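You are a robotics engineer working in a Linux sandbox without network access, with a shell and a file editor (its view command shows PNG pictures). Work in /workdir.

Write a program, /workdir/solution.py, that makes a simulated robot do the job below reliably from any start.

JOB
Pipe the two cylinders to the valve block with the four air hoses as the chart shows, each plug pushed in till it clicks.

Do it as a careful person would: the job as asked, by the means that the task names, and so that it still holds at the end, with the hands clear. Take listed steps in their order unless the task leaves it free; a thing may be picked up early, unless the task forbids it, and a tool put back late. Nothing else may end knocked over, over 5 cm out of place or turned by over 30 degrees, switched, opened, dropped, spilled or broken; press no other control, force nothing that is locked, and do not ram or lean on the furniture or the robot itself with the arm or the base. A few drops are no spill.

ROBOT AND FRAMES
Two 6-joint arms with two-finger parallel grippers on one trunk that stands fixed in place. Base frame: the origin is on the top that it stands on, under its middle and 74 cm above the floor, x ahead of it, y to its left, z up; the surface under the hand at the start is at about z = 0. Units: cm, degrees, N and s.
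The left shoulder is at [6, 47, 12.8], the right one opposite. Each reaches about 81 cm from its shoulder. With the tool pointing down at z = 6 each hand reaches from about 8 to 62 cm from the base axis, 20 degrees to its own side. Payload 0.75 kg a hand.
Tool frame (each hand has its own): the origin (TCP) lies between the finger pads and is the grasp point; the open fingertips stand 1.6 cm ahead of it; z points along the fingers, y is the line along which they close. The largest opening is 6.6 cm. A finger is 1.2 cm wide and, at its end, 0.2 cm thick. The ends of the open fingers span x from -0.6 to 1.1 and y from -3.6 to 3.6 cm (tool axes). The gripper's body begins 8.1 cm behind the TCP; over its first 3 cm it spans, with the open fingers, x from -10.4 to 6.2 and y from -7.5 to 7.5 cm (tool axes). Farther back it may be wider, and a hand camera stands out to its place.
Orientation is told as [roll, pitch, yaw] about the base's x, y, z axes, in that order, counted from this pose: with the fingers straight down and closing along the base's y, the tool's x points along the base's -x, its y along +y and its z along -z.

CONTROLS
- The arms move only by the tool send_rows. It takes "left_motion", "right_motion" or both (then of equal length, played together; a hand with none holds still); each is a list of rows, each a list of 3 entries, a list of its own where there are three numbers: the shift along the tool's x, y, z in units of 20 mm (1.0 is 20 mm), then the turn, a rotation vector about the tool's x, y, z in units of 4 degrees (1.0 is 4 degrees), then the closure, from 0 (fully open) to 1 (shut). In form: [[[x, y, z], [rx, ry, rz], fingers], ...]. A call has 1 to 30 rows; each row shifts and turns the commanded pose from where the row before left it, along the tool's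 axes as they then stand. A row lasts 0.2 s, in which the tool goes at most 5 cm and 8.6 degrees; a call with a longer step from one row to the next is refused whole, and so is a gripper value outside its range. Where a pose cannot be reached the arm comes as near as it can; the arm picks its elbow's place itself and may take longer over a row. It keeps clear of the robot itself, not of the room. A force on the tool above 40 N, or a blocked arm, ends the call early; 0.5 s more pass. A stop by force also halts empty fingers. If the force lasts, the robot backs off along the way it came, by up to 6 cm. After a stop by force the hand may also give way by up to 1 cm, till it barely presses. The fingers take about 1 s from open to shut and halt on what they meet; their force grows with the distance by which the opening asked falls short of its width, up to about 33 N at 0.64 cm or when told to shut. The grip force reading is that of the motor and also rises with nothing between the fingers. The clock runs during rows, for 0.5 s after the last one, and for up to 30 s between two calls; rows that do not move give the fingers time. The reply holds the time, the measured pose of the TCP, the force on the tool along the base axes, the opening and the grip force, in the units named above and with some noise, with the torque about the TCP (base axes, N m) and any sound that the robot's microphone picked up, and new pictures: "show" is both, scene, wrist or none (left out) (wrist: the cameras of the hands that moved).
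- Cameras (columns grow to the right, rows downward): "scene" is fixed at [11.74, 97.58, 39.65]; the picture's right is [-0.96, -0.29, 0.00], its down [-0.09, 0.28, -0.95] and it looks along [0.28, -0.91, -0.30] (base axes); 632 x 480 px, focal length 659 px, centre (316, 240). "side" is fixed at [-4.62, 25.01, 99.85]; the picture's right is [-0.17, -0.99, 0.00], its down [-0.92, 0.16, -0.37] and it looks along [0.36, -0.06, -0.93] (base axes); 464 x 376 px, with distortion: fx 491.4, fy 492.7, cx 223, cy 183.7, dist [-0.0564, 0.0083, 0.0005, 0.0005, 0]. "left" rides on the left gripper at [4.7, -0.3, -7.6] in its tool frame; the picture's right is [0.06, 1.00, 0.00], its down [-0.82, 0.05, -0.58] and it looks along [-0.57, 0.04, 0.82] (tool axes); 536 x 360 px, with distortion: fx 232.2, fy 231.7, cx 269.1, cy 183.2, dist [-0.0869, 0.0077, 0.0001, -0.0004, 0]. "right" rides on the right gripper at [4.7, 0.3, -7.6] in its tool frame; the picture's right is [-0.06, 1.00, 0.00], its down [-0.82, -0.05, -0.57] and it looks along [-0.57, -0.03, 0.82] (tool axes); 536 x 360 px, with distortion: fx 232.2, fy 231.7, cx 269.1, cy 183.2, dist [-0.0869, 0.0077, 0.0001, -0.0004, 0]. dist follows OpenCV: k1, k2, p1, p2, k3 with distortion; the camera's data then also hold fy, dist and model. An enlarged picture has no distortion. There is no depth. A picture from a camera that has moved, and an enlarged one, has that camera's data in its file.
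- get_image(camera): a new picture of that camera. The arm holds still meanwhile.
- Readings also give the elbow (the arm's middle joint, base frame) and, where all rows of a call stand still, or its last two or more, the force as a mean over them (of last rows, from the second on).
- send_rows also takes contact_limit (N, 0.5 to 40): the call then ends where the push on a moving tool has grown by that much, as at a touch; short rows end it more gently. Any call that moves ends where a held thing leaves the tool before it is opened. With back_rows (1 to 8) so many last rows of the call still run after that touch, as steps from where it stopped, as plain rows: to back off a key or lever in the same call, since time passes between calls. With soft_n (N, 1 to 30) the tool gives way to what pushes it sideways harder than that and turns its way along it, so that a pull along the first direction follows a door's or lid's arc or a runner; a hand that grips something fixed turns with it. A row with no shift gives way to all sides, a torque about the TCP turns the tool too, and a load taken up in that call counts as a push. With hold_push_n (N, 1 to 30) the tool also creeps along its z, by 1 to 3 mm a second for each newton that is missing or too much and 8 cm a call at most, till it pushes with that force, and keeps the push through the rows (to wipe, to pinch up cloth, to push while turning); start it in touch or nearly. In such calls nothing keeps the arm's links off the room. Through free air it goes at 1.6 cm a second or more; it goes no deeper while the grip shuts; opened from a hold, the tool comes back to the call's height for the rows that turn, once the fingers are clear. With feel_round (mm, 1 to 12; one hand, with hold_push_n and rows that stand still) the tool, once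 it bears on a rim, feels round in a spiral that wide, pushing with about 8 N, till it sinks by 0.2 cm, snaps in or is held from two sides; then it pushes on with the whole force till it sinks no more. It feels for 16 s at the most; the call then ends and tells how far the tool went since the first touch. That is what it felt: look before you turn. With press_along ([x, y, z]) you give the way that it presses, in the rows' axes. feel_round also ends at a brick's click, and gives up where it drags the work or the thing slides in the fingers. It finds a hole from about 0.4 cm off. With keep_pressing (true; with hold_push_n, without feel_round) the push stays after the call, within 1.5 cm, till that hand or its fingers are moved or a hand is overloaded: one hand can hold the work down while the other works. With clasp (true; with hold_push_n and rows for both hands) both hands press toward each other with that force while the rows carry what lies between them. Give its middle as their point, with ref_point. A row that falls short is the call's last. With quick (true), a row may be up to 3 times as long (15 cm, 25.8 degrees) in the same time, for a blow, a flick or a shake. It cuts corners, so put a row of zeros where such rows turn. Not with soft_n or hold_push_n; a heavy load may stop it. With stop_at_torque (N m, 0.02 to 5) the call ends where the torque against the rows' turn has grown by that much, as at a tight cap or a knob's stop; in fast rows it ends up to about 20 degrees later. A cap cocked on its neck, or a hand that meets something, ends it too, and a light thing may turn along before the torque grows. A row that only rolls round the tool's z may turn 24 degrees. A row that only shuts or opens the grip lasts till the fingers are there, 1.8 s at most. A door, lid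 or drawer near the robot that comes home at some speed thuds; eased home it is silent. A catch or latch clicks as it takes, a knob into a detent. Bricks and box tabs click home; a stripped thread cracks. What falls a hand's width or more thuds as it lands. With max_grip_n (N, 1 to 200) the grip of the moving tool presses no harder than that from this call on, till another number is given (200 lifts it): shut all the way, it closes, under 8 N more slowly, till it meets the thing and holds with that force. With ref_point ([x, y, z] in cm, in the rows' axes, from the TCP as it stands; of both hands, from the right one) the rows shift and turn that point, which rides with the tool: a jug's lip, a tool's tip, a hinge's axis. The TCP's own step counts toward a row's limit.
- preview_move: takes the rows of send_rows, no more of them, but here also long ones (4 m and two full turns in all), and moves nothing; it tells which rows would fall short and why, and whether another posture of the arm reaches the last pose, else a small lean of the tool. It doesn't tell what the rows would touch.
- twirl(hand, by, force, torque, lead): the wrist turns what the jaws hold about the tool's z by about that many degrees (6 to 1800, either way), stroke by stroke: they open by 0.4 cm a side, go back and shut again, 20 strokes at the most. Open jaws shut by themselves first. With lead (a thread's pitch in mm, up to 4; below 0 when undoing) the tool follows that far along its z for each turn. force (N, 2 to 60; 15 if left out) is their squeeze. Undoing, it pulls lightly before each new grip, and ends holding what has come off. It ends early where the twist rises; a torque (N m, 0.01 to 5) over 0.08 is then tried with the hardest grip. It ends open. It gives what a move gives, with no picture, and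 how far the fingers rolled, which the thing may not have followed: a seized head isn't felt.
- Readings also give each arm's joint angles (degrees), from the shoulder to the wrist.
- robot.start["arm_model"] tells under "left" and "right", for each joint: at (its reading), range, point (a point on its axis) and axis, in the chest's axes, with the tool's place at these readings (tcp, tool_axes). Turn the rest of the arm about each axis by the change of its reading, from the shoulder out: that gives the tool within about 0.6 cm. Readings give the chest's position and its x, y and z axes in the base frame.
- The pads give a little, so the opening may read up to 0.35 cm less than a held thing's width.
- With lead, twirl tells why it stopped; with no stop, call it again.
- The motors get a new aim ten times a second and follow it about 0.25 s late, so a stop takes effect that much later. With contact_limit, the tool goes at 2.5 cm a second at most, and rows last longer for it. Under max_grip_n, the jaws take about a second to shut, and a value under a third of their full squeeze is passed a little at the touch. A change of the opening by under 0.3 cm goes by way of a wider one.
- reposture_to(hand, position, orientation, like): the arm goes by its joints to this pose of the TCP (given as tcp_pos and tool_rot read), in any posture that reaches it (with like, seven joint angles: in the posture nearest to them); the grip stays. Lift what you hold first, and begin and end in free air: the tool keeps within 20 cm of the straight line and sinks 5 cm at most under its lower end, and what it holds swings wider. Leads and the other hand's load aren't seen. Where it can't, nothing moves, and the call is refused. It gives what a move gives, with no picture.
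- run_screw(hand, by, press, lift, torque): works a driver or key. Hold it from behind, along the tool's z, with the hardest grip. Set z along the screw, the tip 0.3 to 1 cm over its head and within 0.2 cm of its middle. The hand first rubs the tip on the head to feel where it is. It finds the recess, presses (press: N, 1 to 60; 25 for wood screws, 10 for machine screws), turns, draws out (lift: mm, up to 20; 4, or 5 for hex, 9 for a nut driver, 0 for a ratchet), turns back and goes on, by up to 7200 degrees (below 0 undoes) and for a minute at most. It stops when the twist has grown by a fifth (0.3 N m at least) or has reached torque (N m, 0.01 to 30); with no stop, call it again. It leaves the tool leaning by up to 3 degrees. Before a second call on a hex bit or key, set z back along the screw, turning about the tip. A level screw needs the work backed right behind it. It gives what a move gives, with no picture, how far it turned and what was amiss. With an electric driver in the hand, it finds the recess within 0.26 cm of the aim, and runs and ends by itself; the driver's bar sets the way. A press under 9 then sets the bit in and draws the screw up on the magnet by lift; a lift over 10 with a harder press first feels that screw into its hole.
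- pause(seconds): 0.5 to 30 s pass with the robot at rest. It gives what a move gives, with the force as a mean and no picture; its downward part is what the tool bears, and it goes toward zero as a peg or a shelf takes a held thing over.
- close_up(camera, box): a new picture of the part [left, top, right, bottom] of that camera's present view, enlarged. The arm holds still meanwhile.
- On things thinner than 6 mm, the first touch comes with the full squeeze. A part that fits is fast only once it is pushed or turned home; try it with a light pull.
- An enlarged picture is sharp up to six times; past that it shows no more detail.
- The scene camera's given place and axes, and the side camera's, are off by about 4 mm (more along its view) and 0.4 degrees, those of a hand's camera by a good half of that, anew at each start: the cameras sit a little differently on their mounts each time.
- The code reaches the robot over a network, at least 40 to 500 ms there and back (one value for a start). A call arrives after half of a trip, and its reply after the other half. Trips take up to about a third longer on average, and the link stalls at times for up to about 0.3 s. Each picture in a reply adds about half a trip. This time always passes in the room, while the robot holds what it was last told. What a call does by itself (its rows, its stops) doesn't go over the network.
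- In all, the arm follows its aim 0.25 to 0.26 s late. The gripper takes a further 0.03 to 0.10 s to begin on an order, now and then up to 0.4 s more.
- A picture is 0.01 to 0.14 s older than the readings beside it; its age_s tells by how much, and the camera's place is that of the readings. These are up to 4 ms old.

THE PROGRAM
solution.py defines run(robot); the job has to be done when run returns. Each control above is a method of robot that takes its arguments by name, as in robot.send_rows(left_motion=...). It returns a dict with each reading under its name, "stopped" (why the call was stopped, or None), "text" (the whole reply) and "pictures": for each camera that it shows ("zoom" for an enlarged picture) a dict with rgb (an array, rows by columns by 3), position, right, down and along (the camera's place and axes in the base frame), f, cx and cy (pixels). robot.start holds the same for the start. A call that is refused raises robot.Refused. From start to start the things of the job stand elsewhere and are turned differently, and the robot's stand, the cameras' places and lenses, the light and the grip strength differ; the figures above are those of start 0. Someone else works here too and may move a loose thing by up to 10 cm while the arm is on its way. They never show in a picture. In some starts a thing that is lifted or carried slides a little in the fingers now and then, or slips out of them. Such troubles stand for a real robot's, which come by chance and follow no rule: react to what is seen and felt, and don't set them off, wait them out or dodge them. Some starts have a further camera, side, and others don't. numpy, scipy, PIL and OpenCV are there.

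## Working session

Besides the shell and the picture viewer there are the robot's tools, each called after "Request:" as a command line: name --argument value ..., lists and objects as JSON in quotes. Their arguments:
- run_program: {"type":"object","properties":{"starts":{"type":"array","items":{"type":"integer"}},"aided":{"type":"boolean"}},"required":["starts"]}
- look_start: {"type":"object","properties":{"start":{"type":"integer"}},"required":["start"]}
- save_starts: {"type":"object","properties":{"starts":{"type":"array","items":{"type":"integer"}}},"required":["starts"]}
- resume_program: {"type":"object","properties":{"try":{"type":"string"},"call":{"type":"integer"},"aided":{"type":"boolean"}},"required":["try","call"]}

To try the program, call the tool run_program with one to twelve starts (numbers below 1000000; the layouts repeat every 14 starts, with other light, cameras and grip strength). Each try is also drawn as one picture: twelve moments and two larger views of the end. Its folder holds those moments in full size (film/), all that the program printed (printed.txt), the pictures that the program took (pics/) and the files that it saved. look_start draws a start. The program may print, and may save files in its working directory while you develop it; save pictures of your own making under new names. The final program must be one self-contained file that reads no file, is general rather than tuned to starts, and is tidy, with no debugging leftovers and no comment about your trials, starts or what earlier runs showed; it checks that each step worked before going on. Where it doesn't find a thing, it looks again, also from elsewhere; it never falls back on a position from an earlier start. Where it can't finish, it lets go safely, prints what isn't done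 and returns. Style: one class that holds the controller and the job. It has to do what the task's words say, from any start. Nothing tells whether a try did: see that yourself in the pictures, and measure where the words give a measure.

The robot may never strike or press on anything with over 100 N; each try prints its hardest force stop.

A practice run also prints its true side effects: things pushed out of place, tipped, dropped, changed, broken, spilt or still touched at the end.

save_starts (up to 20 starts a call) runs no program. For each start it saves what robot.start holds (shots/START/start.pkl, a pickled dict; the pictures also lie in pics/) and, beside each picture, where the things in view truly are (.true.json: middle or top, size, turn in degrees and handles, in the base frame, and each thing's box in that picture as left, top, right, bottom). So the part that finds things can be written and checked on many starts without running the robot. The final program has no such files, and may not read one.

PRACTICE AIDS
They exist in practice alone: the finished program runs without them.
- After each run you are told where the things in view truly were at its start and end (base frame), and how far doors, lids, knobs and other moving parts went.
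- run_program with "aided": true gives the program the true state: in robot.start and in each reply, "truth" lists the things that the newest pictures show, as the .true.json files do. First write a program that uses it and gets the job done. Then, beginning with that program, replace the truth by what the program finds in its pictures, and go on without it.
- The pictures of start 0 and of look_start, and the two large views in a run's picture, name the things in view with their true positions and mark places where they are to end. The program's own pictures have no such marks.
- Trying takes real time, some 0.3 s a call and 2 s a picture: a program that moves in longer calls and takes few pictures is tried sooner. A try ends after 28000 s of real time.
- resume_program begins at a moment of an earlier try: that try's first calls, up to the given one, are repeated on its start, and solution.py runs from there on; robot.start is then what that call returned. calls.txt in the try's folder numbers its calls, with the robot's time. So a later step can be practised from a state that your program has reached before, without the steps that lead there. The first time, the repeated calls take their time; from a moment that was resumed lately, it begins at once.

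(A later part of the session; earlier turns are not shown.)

Request:
run_program --starts '[108,52,66,80,24,10,94,0,4,11,103,5]' --aided true

```text
start 108: the program ran to its end; ended at 174 s after 128 calls; force stops 0; side effects: none; picture: runs/046_start108/film.png
truly, at the start (base frame, cm): blue air hose middle [47.8, 4.8, 0.3]; blue hose plug middle [48.0, 25.8, 0.6], turned 179.0 degrees; blue hose plug middle [47.9, -16.2, 0.6], turned 0.0 degrees; yellow air hose middle [42.2, 22.7, 0.3]; yellow hose plug middle [47.0, 43.0, 0.6], turned -11.0 degrees; yellow hose plug middle [39.3, 2.1, 0.6], turned -178.0 degrees; red air hose middle [52.8, 20.4, 0.4]; red hose plug middle [55.3, 41.1, 0.7], turned 176.0 degrees; red hose plug middle [50.8, -0.3, 0.7], turned -4.0 degrees; black air hose middle [42.8, 23.5, 0.3]; black hose plug middle [41.9, 44.5, 0.6], turned 180.0 degrees; black hose plug middle [44.3, 2.7, 0.6], turned -4.0 degrees; plug-in relay middle [36.8, -22.8, 2.0], turned -90.0 degrees; red fuse middle [30.8, -22.8, 1.9], turned -90.0 degrees; plug-in relay middle [36.8, -27.6, 2.0], turned -90.0 degrees; yellow fuse middle [30.8, -27.6, 1.9], turned -90.0 degrees
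truly, at the end (base frame, cm): blue air hose middle [47.1, 5.9, 0.3]; blue hose plug middle [48.3, 26.8, 0.7], turned 173.0 degrees; blue hose plug middle [47.6, -15.1, 0.7], turned 4.0 degrees; yellow air hose middle [41.6, 22.8, 0.3]; yellow hose plug middle [46.1, 43.2, 0.7], turned -15.0 degrees; yellow hose plug middle [39.2, 2.1, 0.7], turned -179.0 degrees; red air hose middle [48.1, 16.6, 1.2]; red hose plug middle [46.0, 34.6, 0.7], turned -120.0 degrees; red hose plug middle [42.5, 0.2, 0.7], turned -65.0 degrees; black air hose middle [42.2, 24.1, 0.3]; black hose plug middle [41.9, 45.1, 0.7], turned -180.0 degrees; black hose plug middle [42.6, 3.1, 0.7], turned 177.0 degrees; terminal plug middle [24.8, -34.0, 1.7], turned -90.0 degrees; power converter middle [30.8, -37.2, 1.8], turned -90.0 degrees; logic card middle [30.8, -32.4, 2.3], turned -90.0 degrees; plug-in relay middle [36.8, -37.2, 2.0], turned -90.0 degrees
    > TROUBLE stopped in row 1 (right hand): the arm was blocked; the commanded pose is now the measured one
    > TROUBLE stopped in row 1 (right hand): the arm was blocked; the commanded pose is now the measured one
DONE

start 52: the program ran to its end; ended at 131 s after 92 calls; force stops 0; side effects: none; picture: runs/046_start52/film.png
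truly, at the start (base frame, cm): blue air hose middle [47.8, 4.8, 0.3]; blue hose plug middle [47.9, 25.8, 0.6], turned 179.0 degrees; blue hose plug middle [47.9, -16.2, 0.6], turned 0.0 degrees; yellow air hose middle [42.2, 22.7, 0.3]; yellow hose plug middle [47.0, 43.0, 0.6], turned -11.0 degrees; yellow hose plug middle [39.3, 2.1, 0.6], turned -178.0 degrees; red air hose middle [52.8, 20.4, 0.4]; red hose plug middle [55.3, 41.1, 0.7], turned 176.0 degrees; red hose plug middle [50.8, -0.2, 0.7], turned -4.0 degrees; black air hose middle [42.8, 23.6, 0.3]; black hose plug middle [41.9, 44.5, 0.6], turned 180.0 degrees; black hose plug middle [44.3, 2.7, 0.6], turned -4.0 degrees; red fuse middle [30.8, -22.8, 1.9], turned -90.0 degrees; plug-in relay middle [36.8, -22.8, 2.0], turned -90.0 degrees; terminal plug middle [24.8, -26.0, 1.7], turned -90.0 degrees; yellow fuse middle [30.8, -27.6, 1.9], turned -90.0 degrees
truly, at the end (base frame, cm): blue air hose middle [46.9, 6.0, 0.3]; blue hose plug middle [42.8, 26.5, 0.7], turned 12.0 degrees; blue hose plug middle [50.6, -14.7, 0.7], turned -172.0 degrees; yellow air hose middle [40.2, 23.0, 0.3]; yellow hose plug middle [38.8, 43.7, 0.7], turned 14.0 degrees; yellow hose plug middle [39.0, 2.1, 0.6], turned 179.0 degrees; red air hose middle [46.4, 17.2, 1.4]; red hose plug middle [43.3, 33.6, 1.1], turned -95.0 degrees; red hose plug middle [42.1, 5.9, 0.8], turned -124.0 degrees; black air hose middle [40.2, 23.9, 0.3]; black hose plug middle [37.0, 44.5, 0.7], turned -167.0 degrees; black hose plug middle [40.4, 3.0, 0.7], turned 0.0 degrees; terminal plug middle [24.8, -34.0, 1.7], turned -90.0 degrees; power converter middle [30.8, -37.2, 1.8], turned -90.0 degrees; logic card middle [30.8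, -32.4, 2.3], turned -90.0 degrees; plug-in relay middle [36.8, -37.2, 2.0], turned -90.0 degrees
DONE

start 66: the program ran to its end; ended at 140 s after 101 calls; force stops 0; side effects: none; picture: runs/046_start66/film.png
truly, at the start (base frame, cm): blue air hose middle [47.8, 4.8, 0.3]; blue hose plug middle [47.9, 25.8, 0.6], turned 179.0 degrees; blue hose plug middle [47.9, -16.2, 0.6], turned 0.0 degrees; yellow air hose middle [42.2, 22.7, 0.3]; yellow hose plug middle [47.0, 43.0, 0.6], turned -11.0 degrees; yellow hose plug middle [39.3, 2.1, 0.6], turned -178.0 degrees; red air hose middle [52.8, 20.4, 0.4]; red hose plug middle [55.3, 41.1, 0.7], turned 176.0 degrees; red hose plug middle [50.8, -0.2, 0.7], turned -4.0 degrees; black air hose middle [42.8, 23.6, 0.3]; black hose plug middle [41.9, 44.5, 0.6], turned 180.0 degrees; black hose plug middle [44.3, 2.7, 0.6], turned -4.0 degrees; plug-in relay middle [36.8, -22.8, 2.0], turned -90.0 degrees; red fuse middle [30.8, -22.8, 1.9], turned -90.0 degrees; plug-in relay middle [36.8, -27.6, 2.0], turned -90.0 degrees; yellow fuse middle [30.8, -27.6, 1.9], turned -90.0 degrees
truly, at the end (base frame, cm): blue air hose middle [46.8, 5.5, 0.3]; blue hose plug middle [48.2, 26.3, 0.7], turned -7.0 degrees; blue hose plug middle [47.8, -15.3, 0.7], turned -175.0 degrees; yellow air hose middle [41.6, 22.8, 0.4]; yellow hose plug middle [47.0, 43.0, 0.7], turned -15.0 degrees; yellow hose plug middle [38.5, 2.2, 0.6], turned 179.0 degrees; red air hose middle [44.5, 17.6, 0.5]; red hose plug middle [44.6, 37.4, 0.7], turned -177.0 degrees; red hose plug middle [41.3, 6.2, 0.7], turned -123.0 degrees; black air hose middle [41.0, 24.2, 0.3]; black hose plug middle [40.6, 45.0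, 0.7], turned -172.0 degrees; black hose plug middle [39.8, 3.3, 0.7], turned 6.0 degrees; terminal plug middle [24.8, -34.0, 1.7], turned -90.0 degrees; power converter middle [30.8, -37.2, 1.8], turned -90.0 degrees; logic card middle [30.8, -32.4, 2.3], turned -90.0 degrees; plug-in relay middle [36.8, -37.2, 2.0], turned -90.0 degrees
DONE

start 80: the program ran to its end; ended at 142 s after 102 calls; force stops 0; side effects: none; picture: runs/046_start80/film.png
truly, at the start (base frame, cm): blue air hose middle [47.8, 4.8, 0.3]; blue hose plug middle [48.0, 25.8, 0.6], turned 179.0 degrees; blue hose plug middle [47.9, -16.2, 0.6], turned 0.0 degrees; yellow air hose middle [42.2, 22.7, 0.3]; yellow hose plug middle [47.0, 43.0, 0.6], turned -11.0 degrees; yellow hose plug middle [39.3, 2.1, 0.6], turned -178.0 degrees; red air hose middle [52.8, 20.4, 0.4]; red hose plug middle [55.3, 41.1, 0.7], turned 176.0 degrees; red hose plug middle [50.8, -0.3, 0.7], turned -4.0 degrees; black air hose middle [42.8, 23.5, 0.3]; black hose plug middle [41.9, 44.5, 0.6], turned 180.0 degrees; black hose plug middle [44.3, 2.7, 0.6], turned -4.0 degrees; plug-in relay middle [36.8, -37.2, 2.0], turned -90.0 degrees; relay unit chassis middle [35.3, -56.0, 4.1], turned -90.0 degrees; power converter middle [30.8, -37.2, 1.8], turned -90.0 degrees; plug-in relay middle [36.8, -32.4, 2.0], turned -90.0 degrees
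truly, at the end (base frame, cm): blue air hose middle [46.3, 6.4, 0.3]; blue hose plug middle [42.3, 26.9, 0.7], turned 24.0 degrees; blue hose plug middle [50.5, -14.2, 0.7], turned 8.0 degrees; yellow air hose middle [40.3, 22.8, 0.4]; yellow hose plug middle [40.0, 43.6, 0.6], turned 8.0 degrees; yellow hose plug middle [38.5, 1.9, 0.7], turned 178.0 degrees; red air hose middle [46.0, 16.4, 0.8]; red hose plug middle [53.4, 32.2, 0.7], turned 138.0 degrees; red hose plug middle [41.5, 5.3, 0.9], turned -118.0 degrees; black air hose middle [40.2, 23.9, 0.3]; black hose plug middle [38.5, 44.8, 0.6], turned 6.0 degrees; black hose plug middle [39.9, 3.0, 0.7], turned 176.0 degrees; terminal plug middle [24.8, -34.0, 1.7], turned -90.0 degrees; power converter middle [30.8, -37.2, 1.8], turned -90.0 degrees; logic card middle [30.8, -32.4, 2.3], turned -90.0 degrees; plug-in relay middle [36.8, -37.2, 2.0], turned -90.0 degrees
DONE

start 24: the program ran to its end; ended at 173 s after 151 calls; force stops 0; side effects: none; picture: runs/046_start24/film.png
truly, at the start (base frame, cm): blue air hose middle [47.8, 4.8, 0.3]; blue hose plug middle [48.0, 25.8, 0.6], turned 179.0 degrees; blue hose plug middle [47.9, -16.2, 0.6], turned 0.0 degrees; yellow air hose middle [42.2, 22.7, 0.3]; yellow hose plug middle [47.0, 43.0, 0.6], turned -11.0 degrees; yellow hose plug middle [39.3, 2.1, 0.6], turned -178.0 degrees; red air hose middle [52.8, 20.4, 0.4]; red hose plug middle [55.3, 41.1, 0.7], turned 176.0 degrees; red hose plug middle [50.8, -0.3, 0.7], turned -4.0 degrees; black air hose middle [42.8, 23.5, 0.3]; black hose plug middle [41.9, 44.5, 0.6], turned 180.0 degrees; black hose plug middle [44.3, 2.7, 0.6], turned -4.0 degrees; plug-in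 relay middle [36.8, -37.2, 2.0], turned -90.0 degrees; relay unit chassis middle [35.3, -56.0, 4.1], turned -90.0 degrees; power converter middle [30.8, -37.2, 1.8], turned -90.0 degrees; plug-in relay middle [36.8, -32.4, 2.0], turned -90.0 degrees
truly, at the end (base frame, cm): blue air hose middle [47.7, 5.7, 0.3]; blue hose plug middle [48.3, 26.7, 0.7], turned -2.0 degrees; blue hose plug middle [48.1, -15.3, 0.7], turned 178.0 degrees; yellow air hose middle [41.7, 22.6, 0.3]; yellow hose plug middle [47.5, 42.7, 0.7], turned -23.0 degrees; yellow hose plug middle [39.0, 2.0, 0.7], turned -180.0 degrees; red air hose middle [52.6, 41.4, 2.7]; red hose plug middle [59.2, 34.5, 1.2], turned 58.0 degrees; red hose plug middle [43.4, 45.4, 0.7], turned -165.0 degrees; black air hose middle [42.2, 24.2, 0.3]; black hose plug middle [41.9, 45.2, 0.6], turned 2.0 degrees; black hose plug middle [42.4, 3.2, 0.7], turned 180.0 degrees; terminal plug middle [24.8, -34.0, 1.7], turned -90.0 degrees; power converter middle [30.8, -37.2, 1.8], turned -90.0 degrees; logic card middle [30.8, -32.4, 2.3], turned -90.0 degrees; plug-in relay middle [36.8, -37.2, 2.0], turned -90.0 degrees
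    > TROUBLE stopped in row 1 (right hand): the arm was blocked; the commanded pose is now the measured one
    > TROUBLE stopped in row 1 (right hand): the arm was blocked; the commanded pose is now the measured one
    > TROUBLE the edge of the chart is out of reach
    > TROUBLE the edge of the chart is out of reach
    > TROUBLE the edge of the chart is out of reach
DONE

start 10: the program ran to its end; ended at 177 s after 142 calls; force stops 0; side effects: none; picture: runs/046_start10/film.png
truly, at the start (base frame, cm): blue air hose middle [47.8, 4.8, 0.3]; blue hose plug middle [47.9, 25.8, 0.6], turned 179.0 degrees; blue hose plug middle [47.9, -16.2, 0.6], turned 0.0 degrees; yellow air hose middle [42.2, 22.7, 0.3]; yellow hose plug middle [47.0, 43.0, 0.6], turned -11.0 degrees; yellow hose plug middle [39.3, 2.1, 0.6], turned -178.0 degrees; red air hose middle [52.8, 20.4, 0.4]; red hose plug middle [55.3, 41.1, 0.7], turned 176.0 degrees; red hose plug middle [50.8, -0.2, 0.7], turned -4.0 degrees; black air hose middle [42.8, 23.6, 0.3]; black hose plug middle [41.9, 44.5, 0.6], turned 180.0 degrees; black hose plug middle [44.3, 2.7, 0.6], turned -4.0 degrees; red fuse middle [30.8, -22.8, 1.9], turned -90.0 degrees; plug-in relay middle [36.8, -22.8, 2.0], turned -90.0 degrees; terminal plug middle [24.8, -26.0, 1.7], turned -90.0 degrees; yellow fuse middle [30.8, -27.6, 1.9], turned -90.0 degrees
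truly, at the end (base frame, cm): blue air hose middle [47.3, 5.8, 0.3]; blue hose plug middle [48.4, 26.8, 0.7], turned 172.0 degrees; blue hose plug middle [46.8, -15.2, 0.7], turned 17.0 degrees; yellow air hose middle [41.6, 22.6, 0.4]; yellow hose plug middle [45.6, 43.2, 0.6], turned -9.0 degrees; yellow hose plug middle [39.0, 1.9, 0.7], turned -179.0 degrees; red air hose middle [51.0, 38.1, 4.4]; red hose plug middle [58.4, 32.3, 1.3], turned 75.0 degrees; red hose plug middle [47.6, 45.8, 0.8], turned -41.0 degrees; black air hose middle [41.7, 24.4, 0.3]; black hose plug middle [41.6, 45.3, 0.7], turned 4.0 degrees; black hose plug middle [40.7, 3.4, 0.7], turned -4.0 degrees; terminal plug middle [24.8, -34.0, 1.7], turned -90.0 degrees; power converter middle [30.8, -37.2, 1.8], turned -90.0 degrees; logic card middle [30.8, -32.4, 2.3], turned -90.0 degrees; plug-in relay middle [36.8, -37.2, 2.0], turned -90.0 degrees
    > TROUBLE stopped in row 1 (right hand): the arm was blocked; the commanded pose is now the measured one
    > TROUBLE stopped in row 1 (right hand): the arm was blocked; the commanded pose is now the measured one
    > TROUBLE the edge of the chart is out of reach
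    > TROUBLE the edge of the chart is out of reach
    > TROUBLE the edge of the chart is out of reach
DONE

start 94: the program ran to its end; ended at 139 s after 94 calls; force stops 0; side effects: none; picture: runs/046_start94/film.png
truly, at the start (base frame, cm): blue air hose middle [47.8, 4.8, 0.3]; blue hose plug middle [47.9, 25.8, 0.6], turned 179.0 degrees; blue hose plug middle [47.9, -16.2, 0.6], turned 0.0 degrees; yellow air hose middle [42.2, 22.7, 0.3]; yellow hose plug middle [47.0, 43.0, 0.6], turned -11.0 degrees; yellow hose plug middle [39.3, 2.1, 0.6], turned -178.0 degrees; red air hose middle [52.8, 20.4, 0.4]; red hose plug middle [55.3, 41.1, 0.7], turned 176.0 degrees; red hose plug middle [50.8, -0.2, 0.7], turned -4.0 degrees; black air hose middle [42.8, 23.6, 0.3]; black hose plug middle [41.9, 44.5, 0.6], turned 180.0 degrees; black hose plug middle [44.3, 2.7, 0.6], turned -4.0 degrees; red fuse middle [30.8, -22.8, 1.9], turned -90.0 degrees; plug-in relay middle [36.8, -22.8, 2.0], turned -90.0 degrees; terminal plug middle [24.8, -26.0, 1.7], turned -90.0 degrees; yellow fuse middle [30.8, -27.6, 1.9], turned -90.0 degrees
truly, at the end (base frame, cm): blue air hose middle [45.1, 6.4, 0.3]; blue hose plug middle [43.8, 27.2, 0.7], turned -173.0 degrees; blue hose plug middle [43.5, -14.5, 0.7], turned -11.0 degrees; yellow air hose middle [40.7, 23.0, 0.4]; yellow hose plug middle [41.5, 43.7, 0.7], turned 6.0 degrees; yellow hose plug middle [38.4, 2.2, 0.6], turned 180.0 degrees; red air hose middle [47.9, 17.2, 0.9]; red hose plug middle [51.3, 35.6, 0.7], turned -158.0 degrees; red hose plug middle [41.6, 5.6, 0.7], turned -120.0 degrees; black air hose middle [40.6, 24.2, 0.3]; black hose plug middle [39.9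, 45.1, 0.7], turned 5.0 degrees; black hose plug middle [39.7, 3.3, 0.6], turned -174.0 degrees; terminal plug middle [24.8, -34.0, 1.7], turned -90.0 degrees; power converter middle [30.8, -37.2, 1.8], turned -90.0 degrees; logic card middle [30.8, -32.4, 2.3], turned -90.0 degrees; plug-in relay middle [36.8, -37.2, 2.0], turned -90.0 degrees
DONE

start 0: the program ran to its end; ended at 150 s after 94 calls; force stops 0; side effects: none; picture: runs/046_start0/film.png
truly, at the start (base frame, cm): blue air hose middle [42.6, 6.4, 0.3]; blue hose plug middle [43.2, 27.4, 0.6], turned 179.0 degrees; blue hose plug middle [42.2, -14.5, 0.6], turned 0.0 degrees; yellow air hose middle [38.0, 21.1, 0.3]; yellow hose plug middle [39.2, 42.0, 0.6], turned -4.0 degrees; yellow hose plug middle [36.8, 0.2, 0.6], turned 177.0 degrees; red air hose middle [48.9, 21.5, 0.4]; red hose plug middle [51.7, 42.2, 0.7], turned -12.0 degrees; red hose plug middle [46.3, 0.8, 0.6], turned 175.0 degrees; black air hose middle [41.3, 12.7, 0.5]; black hose plug middle [40.7, 33.6, 0.6], turned -180.0 degrees; black hose plug middle [45.4, -7.7, 0.6], turned 19.0 degrees; air line chart middle [58.2, 15.1, 13.3], turned -90.0 degrees; plug-in relay middle [31.8, -22.8, 2.0], turned -90.0 degrees; red fuse middle [25.8, -22.8, 1.9], turned -90.0 degrees; terminal plug middle [19.8, -26.0, 1.7], turned -90.0 degrees
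truly, at the end (base frame, cm): blue air hose middle [42.7, 6.5, 0.3]; blue hose plug middle [43.1, 27.4, 0.7], turned 180.0 degrees; blue hose plug middle [43.2, -14.4, 0.7], turned 0.0 degrees; yellow air hose middle [37.8, 21.1, 0.3]; yellow hose plug middle [37.3, 42.0, 0.7], turned 7.0 degrees; yellow hose plug middle [36.9, 0.2, 0.7], turned 177.0 degrees; red air hose middle [41.5, 19.5, 1.1]; red hose plug middle [39.4, 39.3, 0.7], turned 7.0 degrees; red hose plug middle [40.5, 0.9, 0.9], turned -135.0 degrees; black air hose middle [40.7, 12.4, 0.5]; black hose plug middle [39.3, 33.4, 0.7], turned 1.0 degrees; black hose plug middle [44.1, -8.2, 0.7], turned -161.0 degrees; power converter middle [25.8, -37.2, 1.8], turned -90.0 degrees; plug-in relay middle [31.8, -37.2, 2.0], turned -90.0 degrees; logic card middle [25.8, -32.4, 2.3], turned -90.0 degrees; terminal plug middle [19.8, -34.0, 1.7], turned -90.0 degrees
DONE

start 4: the program ran to its end; ended at 149 s after 92 calls; force stops 0; side effects: none; picture: runs/046_start4/film.png
truly, at the start (base frame, cm): blue air hose middle [41.7, 24.6, 0.5]; blue hose plug middle [38.7, 45.0, 0.7], turned 14.0 degrees; blue hose plug middle [38.8, 4.2, 0.7], turned 168.0 degrees; yellow air hose middle [39.7, 7.8, 0.4]; yellow hose plug middle [34.8, 27.7, 0.6], turned 25.0 degrees; yellow hose plug middle [40.5, -13.1, 0.6], turned -179.0 degrees; red air hose middle [47.7, 21.3, 0.4]; red hose plug middle [50.6, 42.0, 0.7], turned 176.0 degrees; red hose plug middle [45.5, 0.6, 0.6], turned -5.0 degrees; black air hose middle [38.0, 13.6, 0.4]; black hose plug middle [46.9, 32.2, 0.7], turned 147.0 degrees; black hose plug middle [36.0, -6.7, 0.6], turned 7.0 degrees; plug-in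 relay middle [31.8, -37.2, 2.0], turned -90.0 degrees; relay unit chassis middle [30.3, -56.0, 4.1], turned -90.0 degrees; plug-in relay middle [31.8, -32.4, 2.0], turned -90.0 degrees; power converter middle [25.8, -37.2, 1.8], turned -90.0 degrees
truly, at the end (base frame, cm): blue air hose middle [39.9, 24.9, 0.5]; blue hose plug middle [36.6, 45.0, 0.7], turned 19.0 degrees; blue hose plug middle [35.2, 5.5, 0.7], turned 155.0 degrees; yellow air hose middle [39.2, 7.8, 0.4]; yellow hose plug middle [35.7, 28.4, 0.7], turned 14.0 degrees; yellow hose plug middle [40.2, -13.1, 0.7], turned -179.0 degrees; red air hose middle [43.1, 16.2, 0.9]; red hose plug middle [49.7, 34.1, 0.6], turned 157.0 degrees; red hose plug middle [36.9, 1.0, 0.7], turned -80.0 degrees; black air hose middle [37.1, 14.8, 0.6]; black hose plug middle [43.3, 34.9, 0.7], turned 169.0 degrees; black hose plug middle [33.5, -5.6, 0.6], turned 0.0 degrees; power converter middle [25.8, -37.2, 1.8], turned -90.0 degrees; logic card middle [25.8, -32.4, 2.3], turned -90.0 degrees; plug-in relay middle [31.8, -37.2, 2.0], turned -90.0 degrees; terminal plug middle [19.8, -34.0, 1.7], turned -90.0 degrees
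DONE

start 11: the program ran to its end; ended at 126 s after 91 calls; force stops 0; side effects: none; picture: runs/046_start11/film.png
truly, at the start (base frame, cm): blue air hose middle [44.1, 6.8, 0.3]; blue hose plug middle [43.0, 27.7, 0.6], turned -177.0 degrees; blue hose plug middle [45.4, -14.2, 0.6], turned 3.0 degrees; yellow air hose middle [35.5, 14.9, 1.4]; yellow hose plug middle [31.8, 35.0, 1.9], turned -104.0 degrees; yellow hose plug middle [36.7, -5.9, 0.6], turned 0.0 degrees; red air hose middle [47.6, 21.4, 0.4]; red hose plug middle [50.2, 42.2, 0.7], turned -16.0 degrees; red hose plug middle [45.5, 0.7, 0.7], turned 173.0 degrees; black air hose middle [38.0, 23.2, 0.3]; black hose plug middle [36.0, 44.1, 0.6], turned -171.0 degrees; black hose plug middle [40.0, 2.3, 0.6], turned 5.0 degrees; plug-in relay middle [31.8, -22.8, 2.0], turned -90.0 degrees; red fuse middle [25.8, -22.8, 1.9], turned -90.0 degrees; terminal plug middle [19.8, -26.0, 1.7], turned -90.0 degrees; plug-in relay middle [31.8, -27.6, 2.0], turned -90.0 degrees
truly, at the end (base frame, cm): blue air hose middle [43.6, 7.6, 0.3]; blue hose plug middle [43.1, 28.5, 0.7], turned -5.0 degrees; blue hose plug middle [44.8, -13.4, 0.7], turned -176.0 degrees; yellow air hose middle [33.1, 15.2, 1.3]; yellow hose plug middle [32.7, 35.8, 1.8], turned -173.0 degrees; yellow hose plug middle [34.7, -5.6, 0.7], turned 9.0 degrees; red air hose middle [39.8, 16.0, 0.7]; red hose plug middle [45.0, 33.6, 0.7], turned 132.0 degrees; red hose plug middle [35.9, 0.3, 0.6], turned -64.0 degrees; black air hose middle [36.0, 23.6, 0.3]; black hose plug middle [35.7, 44.5, 0.7], turned -175.0 degrees; black hose plug middle [35.0, 2.7, 0.7], turned 176.0 degrees; power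 converter middle [25.8, -37.2, 1.8], turned -90.0 degrees; logic card middle [25.8, -32.4, 2.3], turned -90.0 degrees; plug-in relay middle [31.8, -37.2, 2.0], turned -90.0 degrees; terminal plug middle [19.8, -34.0, 1.7], turned -90.0 degrees
DONE

start 103: the program ran to its end; ended at 155 s after 82 calls; force stops 0; side effects: none; picture: runs/046_start103/film.png
truly, at the start (base frame, cm): blue air hose middle [47.0, 8.8, 0.4]; blue hose plug middle [42.5, 29.0, 0.6], turned -158.0 degrees; blue hose plug middle [52.3, -11.0, 0.7], turned 14.0 degrees; yellow air hose middle [36.9, 22.0, 0.3]; yellow hose plug middle [37.1, 43.0, 0.6], turned -1.0 degrees; yellow hose plug middle [36.5, 1.0, 0.6], turned 179.0 degrees; red air hose middle [46.2, 20.1, 0.3]; red hose plug middle [45.8, 41.0, 0.6], turned 2.0 degrees; red hose plug middle [46.4, -0.9, 0.6], turned -179.0 degrees; black air hose middle [40.4, 20.5, 0.3]; black hose plug middle [40.6, 41.4, 0.7], turned 179.0 degrees; black hose plug middle [40.1, -0.5, 0.7], turned -1.0 degrees; plug-in relay middle [31.8, -37.2, 2.0], turned -90.0 degrees; relay unit chassis middle [30.3, -56.0, 4.1], turned -90.0 degrees; plug-in relay middle [31.8, -32.4, 2.0], turned -90.0 degrees; power converter middle [25.8, -37.2, 1.8], turned -90.0 degrees
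truly, at the end (base frame, cm): blue air hose middle [45.0, 10.4, 2.4]; blue hose plug middle [42.4, 6.3, 0.8], turned 16.0 degrees; blue hose plug middle [47.1, 0.1, 0.7], turned 57.0 degrees; yellow air hose middle [36.8, 22.0, 0.3]; yellow hose plug middle [37.1, 43.0, 0.7], turned -1.0 degrees; yellow hose plug middle [36.1, 1.0, 0.6], turned 176.0 degrees; red air hose middle [45.1, 19.8, 0.3]; red hose plug middle [45.9, 40.7, 0.7], turned 2.0 degrees; red hose plug middle [42.8, -1.1, 0.7], turned 171.0 degrees; black air hose middle [39.2, 20.2, 0.3]; black hose plug middle [40.6, 41.1, 0.7], turned -3.0 degrees; black hose plug middle [39.9, -0.6, 0.7], turned -166.0 degrees; power converter middle [25.8, -37.2, 1.8], turned -90.0 degrees; plug-in relay middle [31.8, -37.2, 2.0], turned -90.0 degrees; logic card middle [25.8, -32.4, 2.3], turned -90.0 degrees; terminal plug middle [19.8, -34.0, 1.7], turned -90.0 degrees
DONE

start 5: the program ran to its end; ended at 145 s after 83 calls; force stops 0; side effects: none; picture: runs/046_start5/film.png
truly, at the start (base frame, cm): blue air hose middle [47.0, 8.8, 0.4]; blue hose plug middle [42.5, 29.0, 0.6], turned -158.0 degrees; blue hose plug middle [52.3, -11.0, 0.7], turned 14.0 degrees; yellow air hose middle [36.9, 22.0, 0.3]; yellow hose plug middle [37.1, 43.0, 0.6], turned -1.0 degrees; yellow hose plug middle [36.5, 1.0, 0.6], turned 179.0 degrees; red air hose middle [46.2, 20.1, 0.3]; red hose plug middle [45.8, 41.0, 0.6], turned 2.0 degrees; red hose plug middle [46.4, -0.9, 0.6], turned -179.0 degrees; black air hose middle [40.4, 20.5, 0.3]; black hose plug middle [40.6, 41.4, 0.7], turned 179.0 degrees; black hose plug middle [40.1, -0.5, 0.7], turned -1.0 degrees; plug-in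 relay middle [31.8, -37.2, 2.0], turned -90.0 degrees; relay unit chassis middle [30.3, -56.0, 4.1], turned -90.0 degrees; plug-in relay middle [31.8, -32.4, 2.0], turned -90.0 degrees; power converter middle [25.8, -37.2, 1.8], turned -90.0 degrees
truly, at the end (base frame, cm): blue air hose middle [44.1, 9.2, 2.4]; blue hose plug middle [42.2, 4.3, 0.7], turned 7.0 degrees; blue hose plug middle [48.6, -0.6, 0.7], turned 65.0 degrees; yellow air hose middle [36.9, 22.0, 0.3]; yellow hose plug middle [37.2, 43.0, 0.7], turned -1.0 degrees; yellow hose plug middle [36.6, 1.0, 0.7], turned 179.0 degrees; red air hose middle [45.1, 19.5, 0.3]; red hose plug middle [45.9, 40.5, 0.7], turned 1.0 degrees; red hose plug middle [43.0, -1.4, 0.7], turned -6.0 degrees; black air hose middle [38.8, 19.8, 0.3]; black hose plug middle [40.6, 40.6, 0.7], turned -7.0 degrees; black hose plug middle [40.0, -0.8, 0.7], turned -166.0 degrees; power converter middle [25.8, -37.2, 1.8], turned -90.0 degrees; logic card middle [25.8, -32.4, 2.3], turned -90.0 degrees; plug-in relay middle [31.8, -37.2, 2.0], turned -90.0 degrees; terminal plug middle [19.8, -34.0, 1.7], turned -90.0 degrees
DONE
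```

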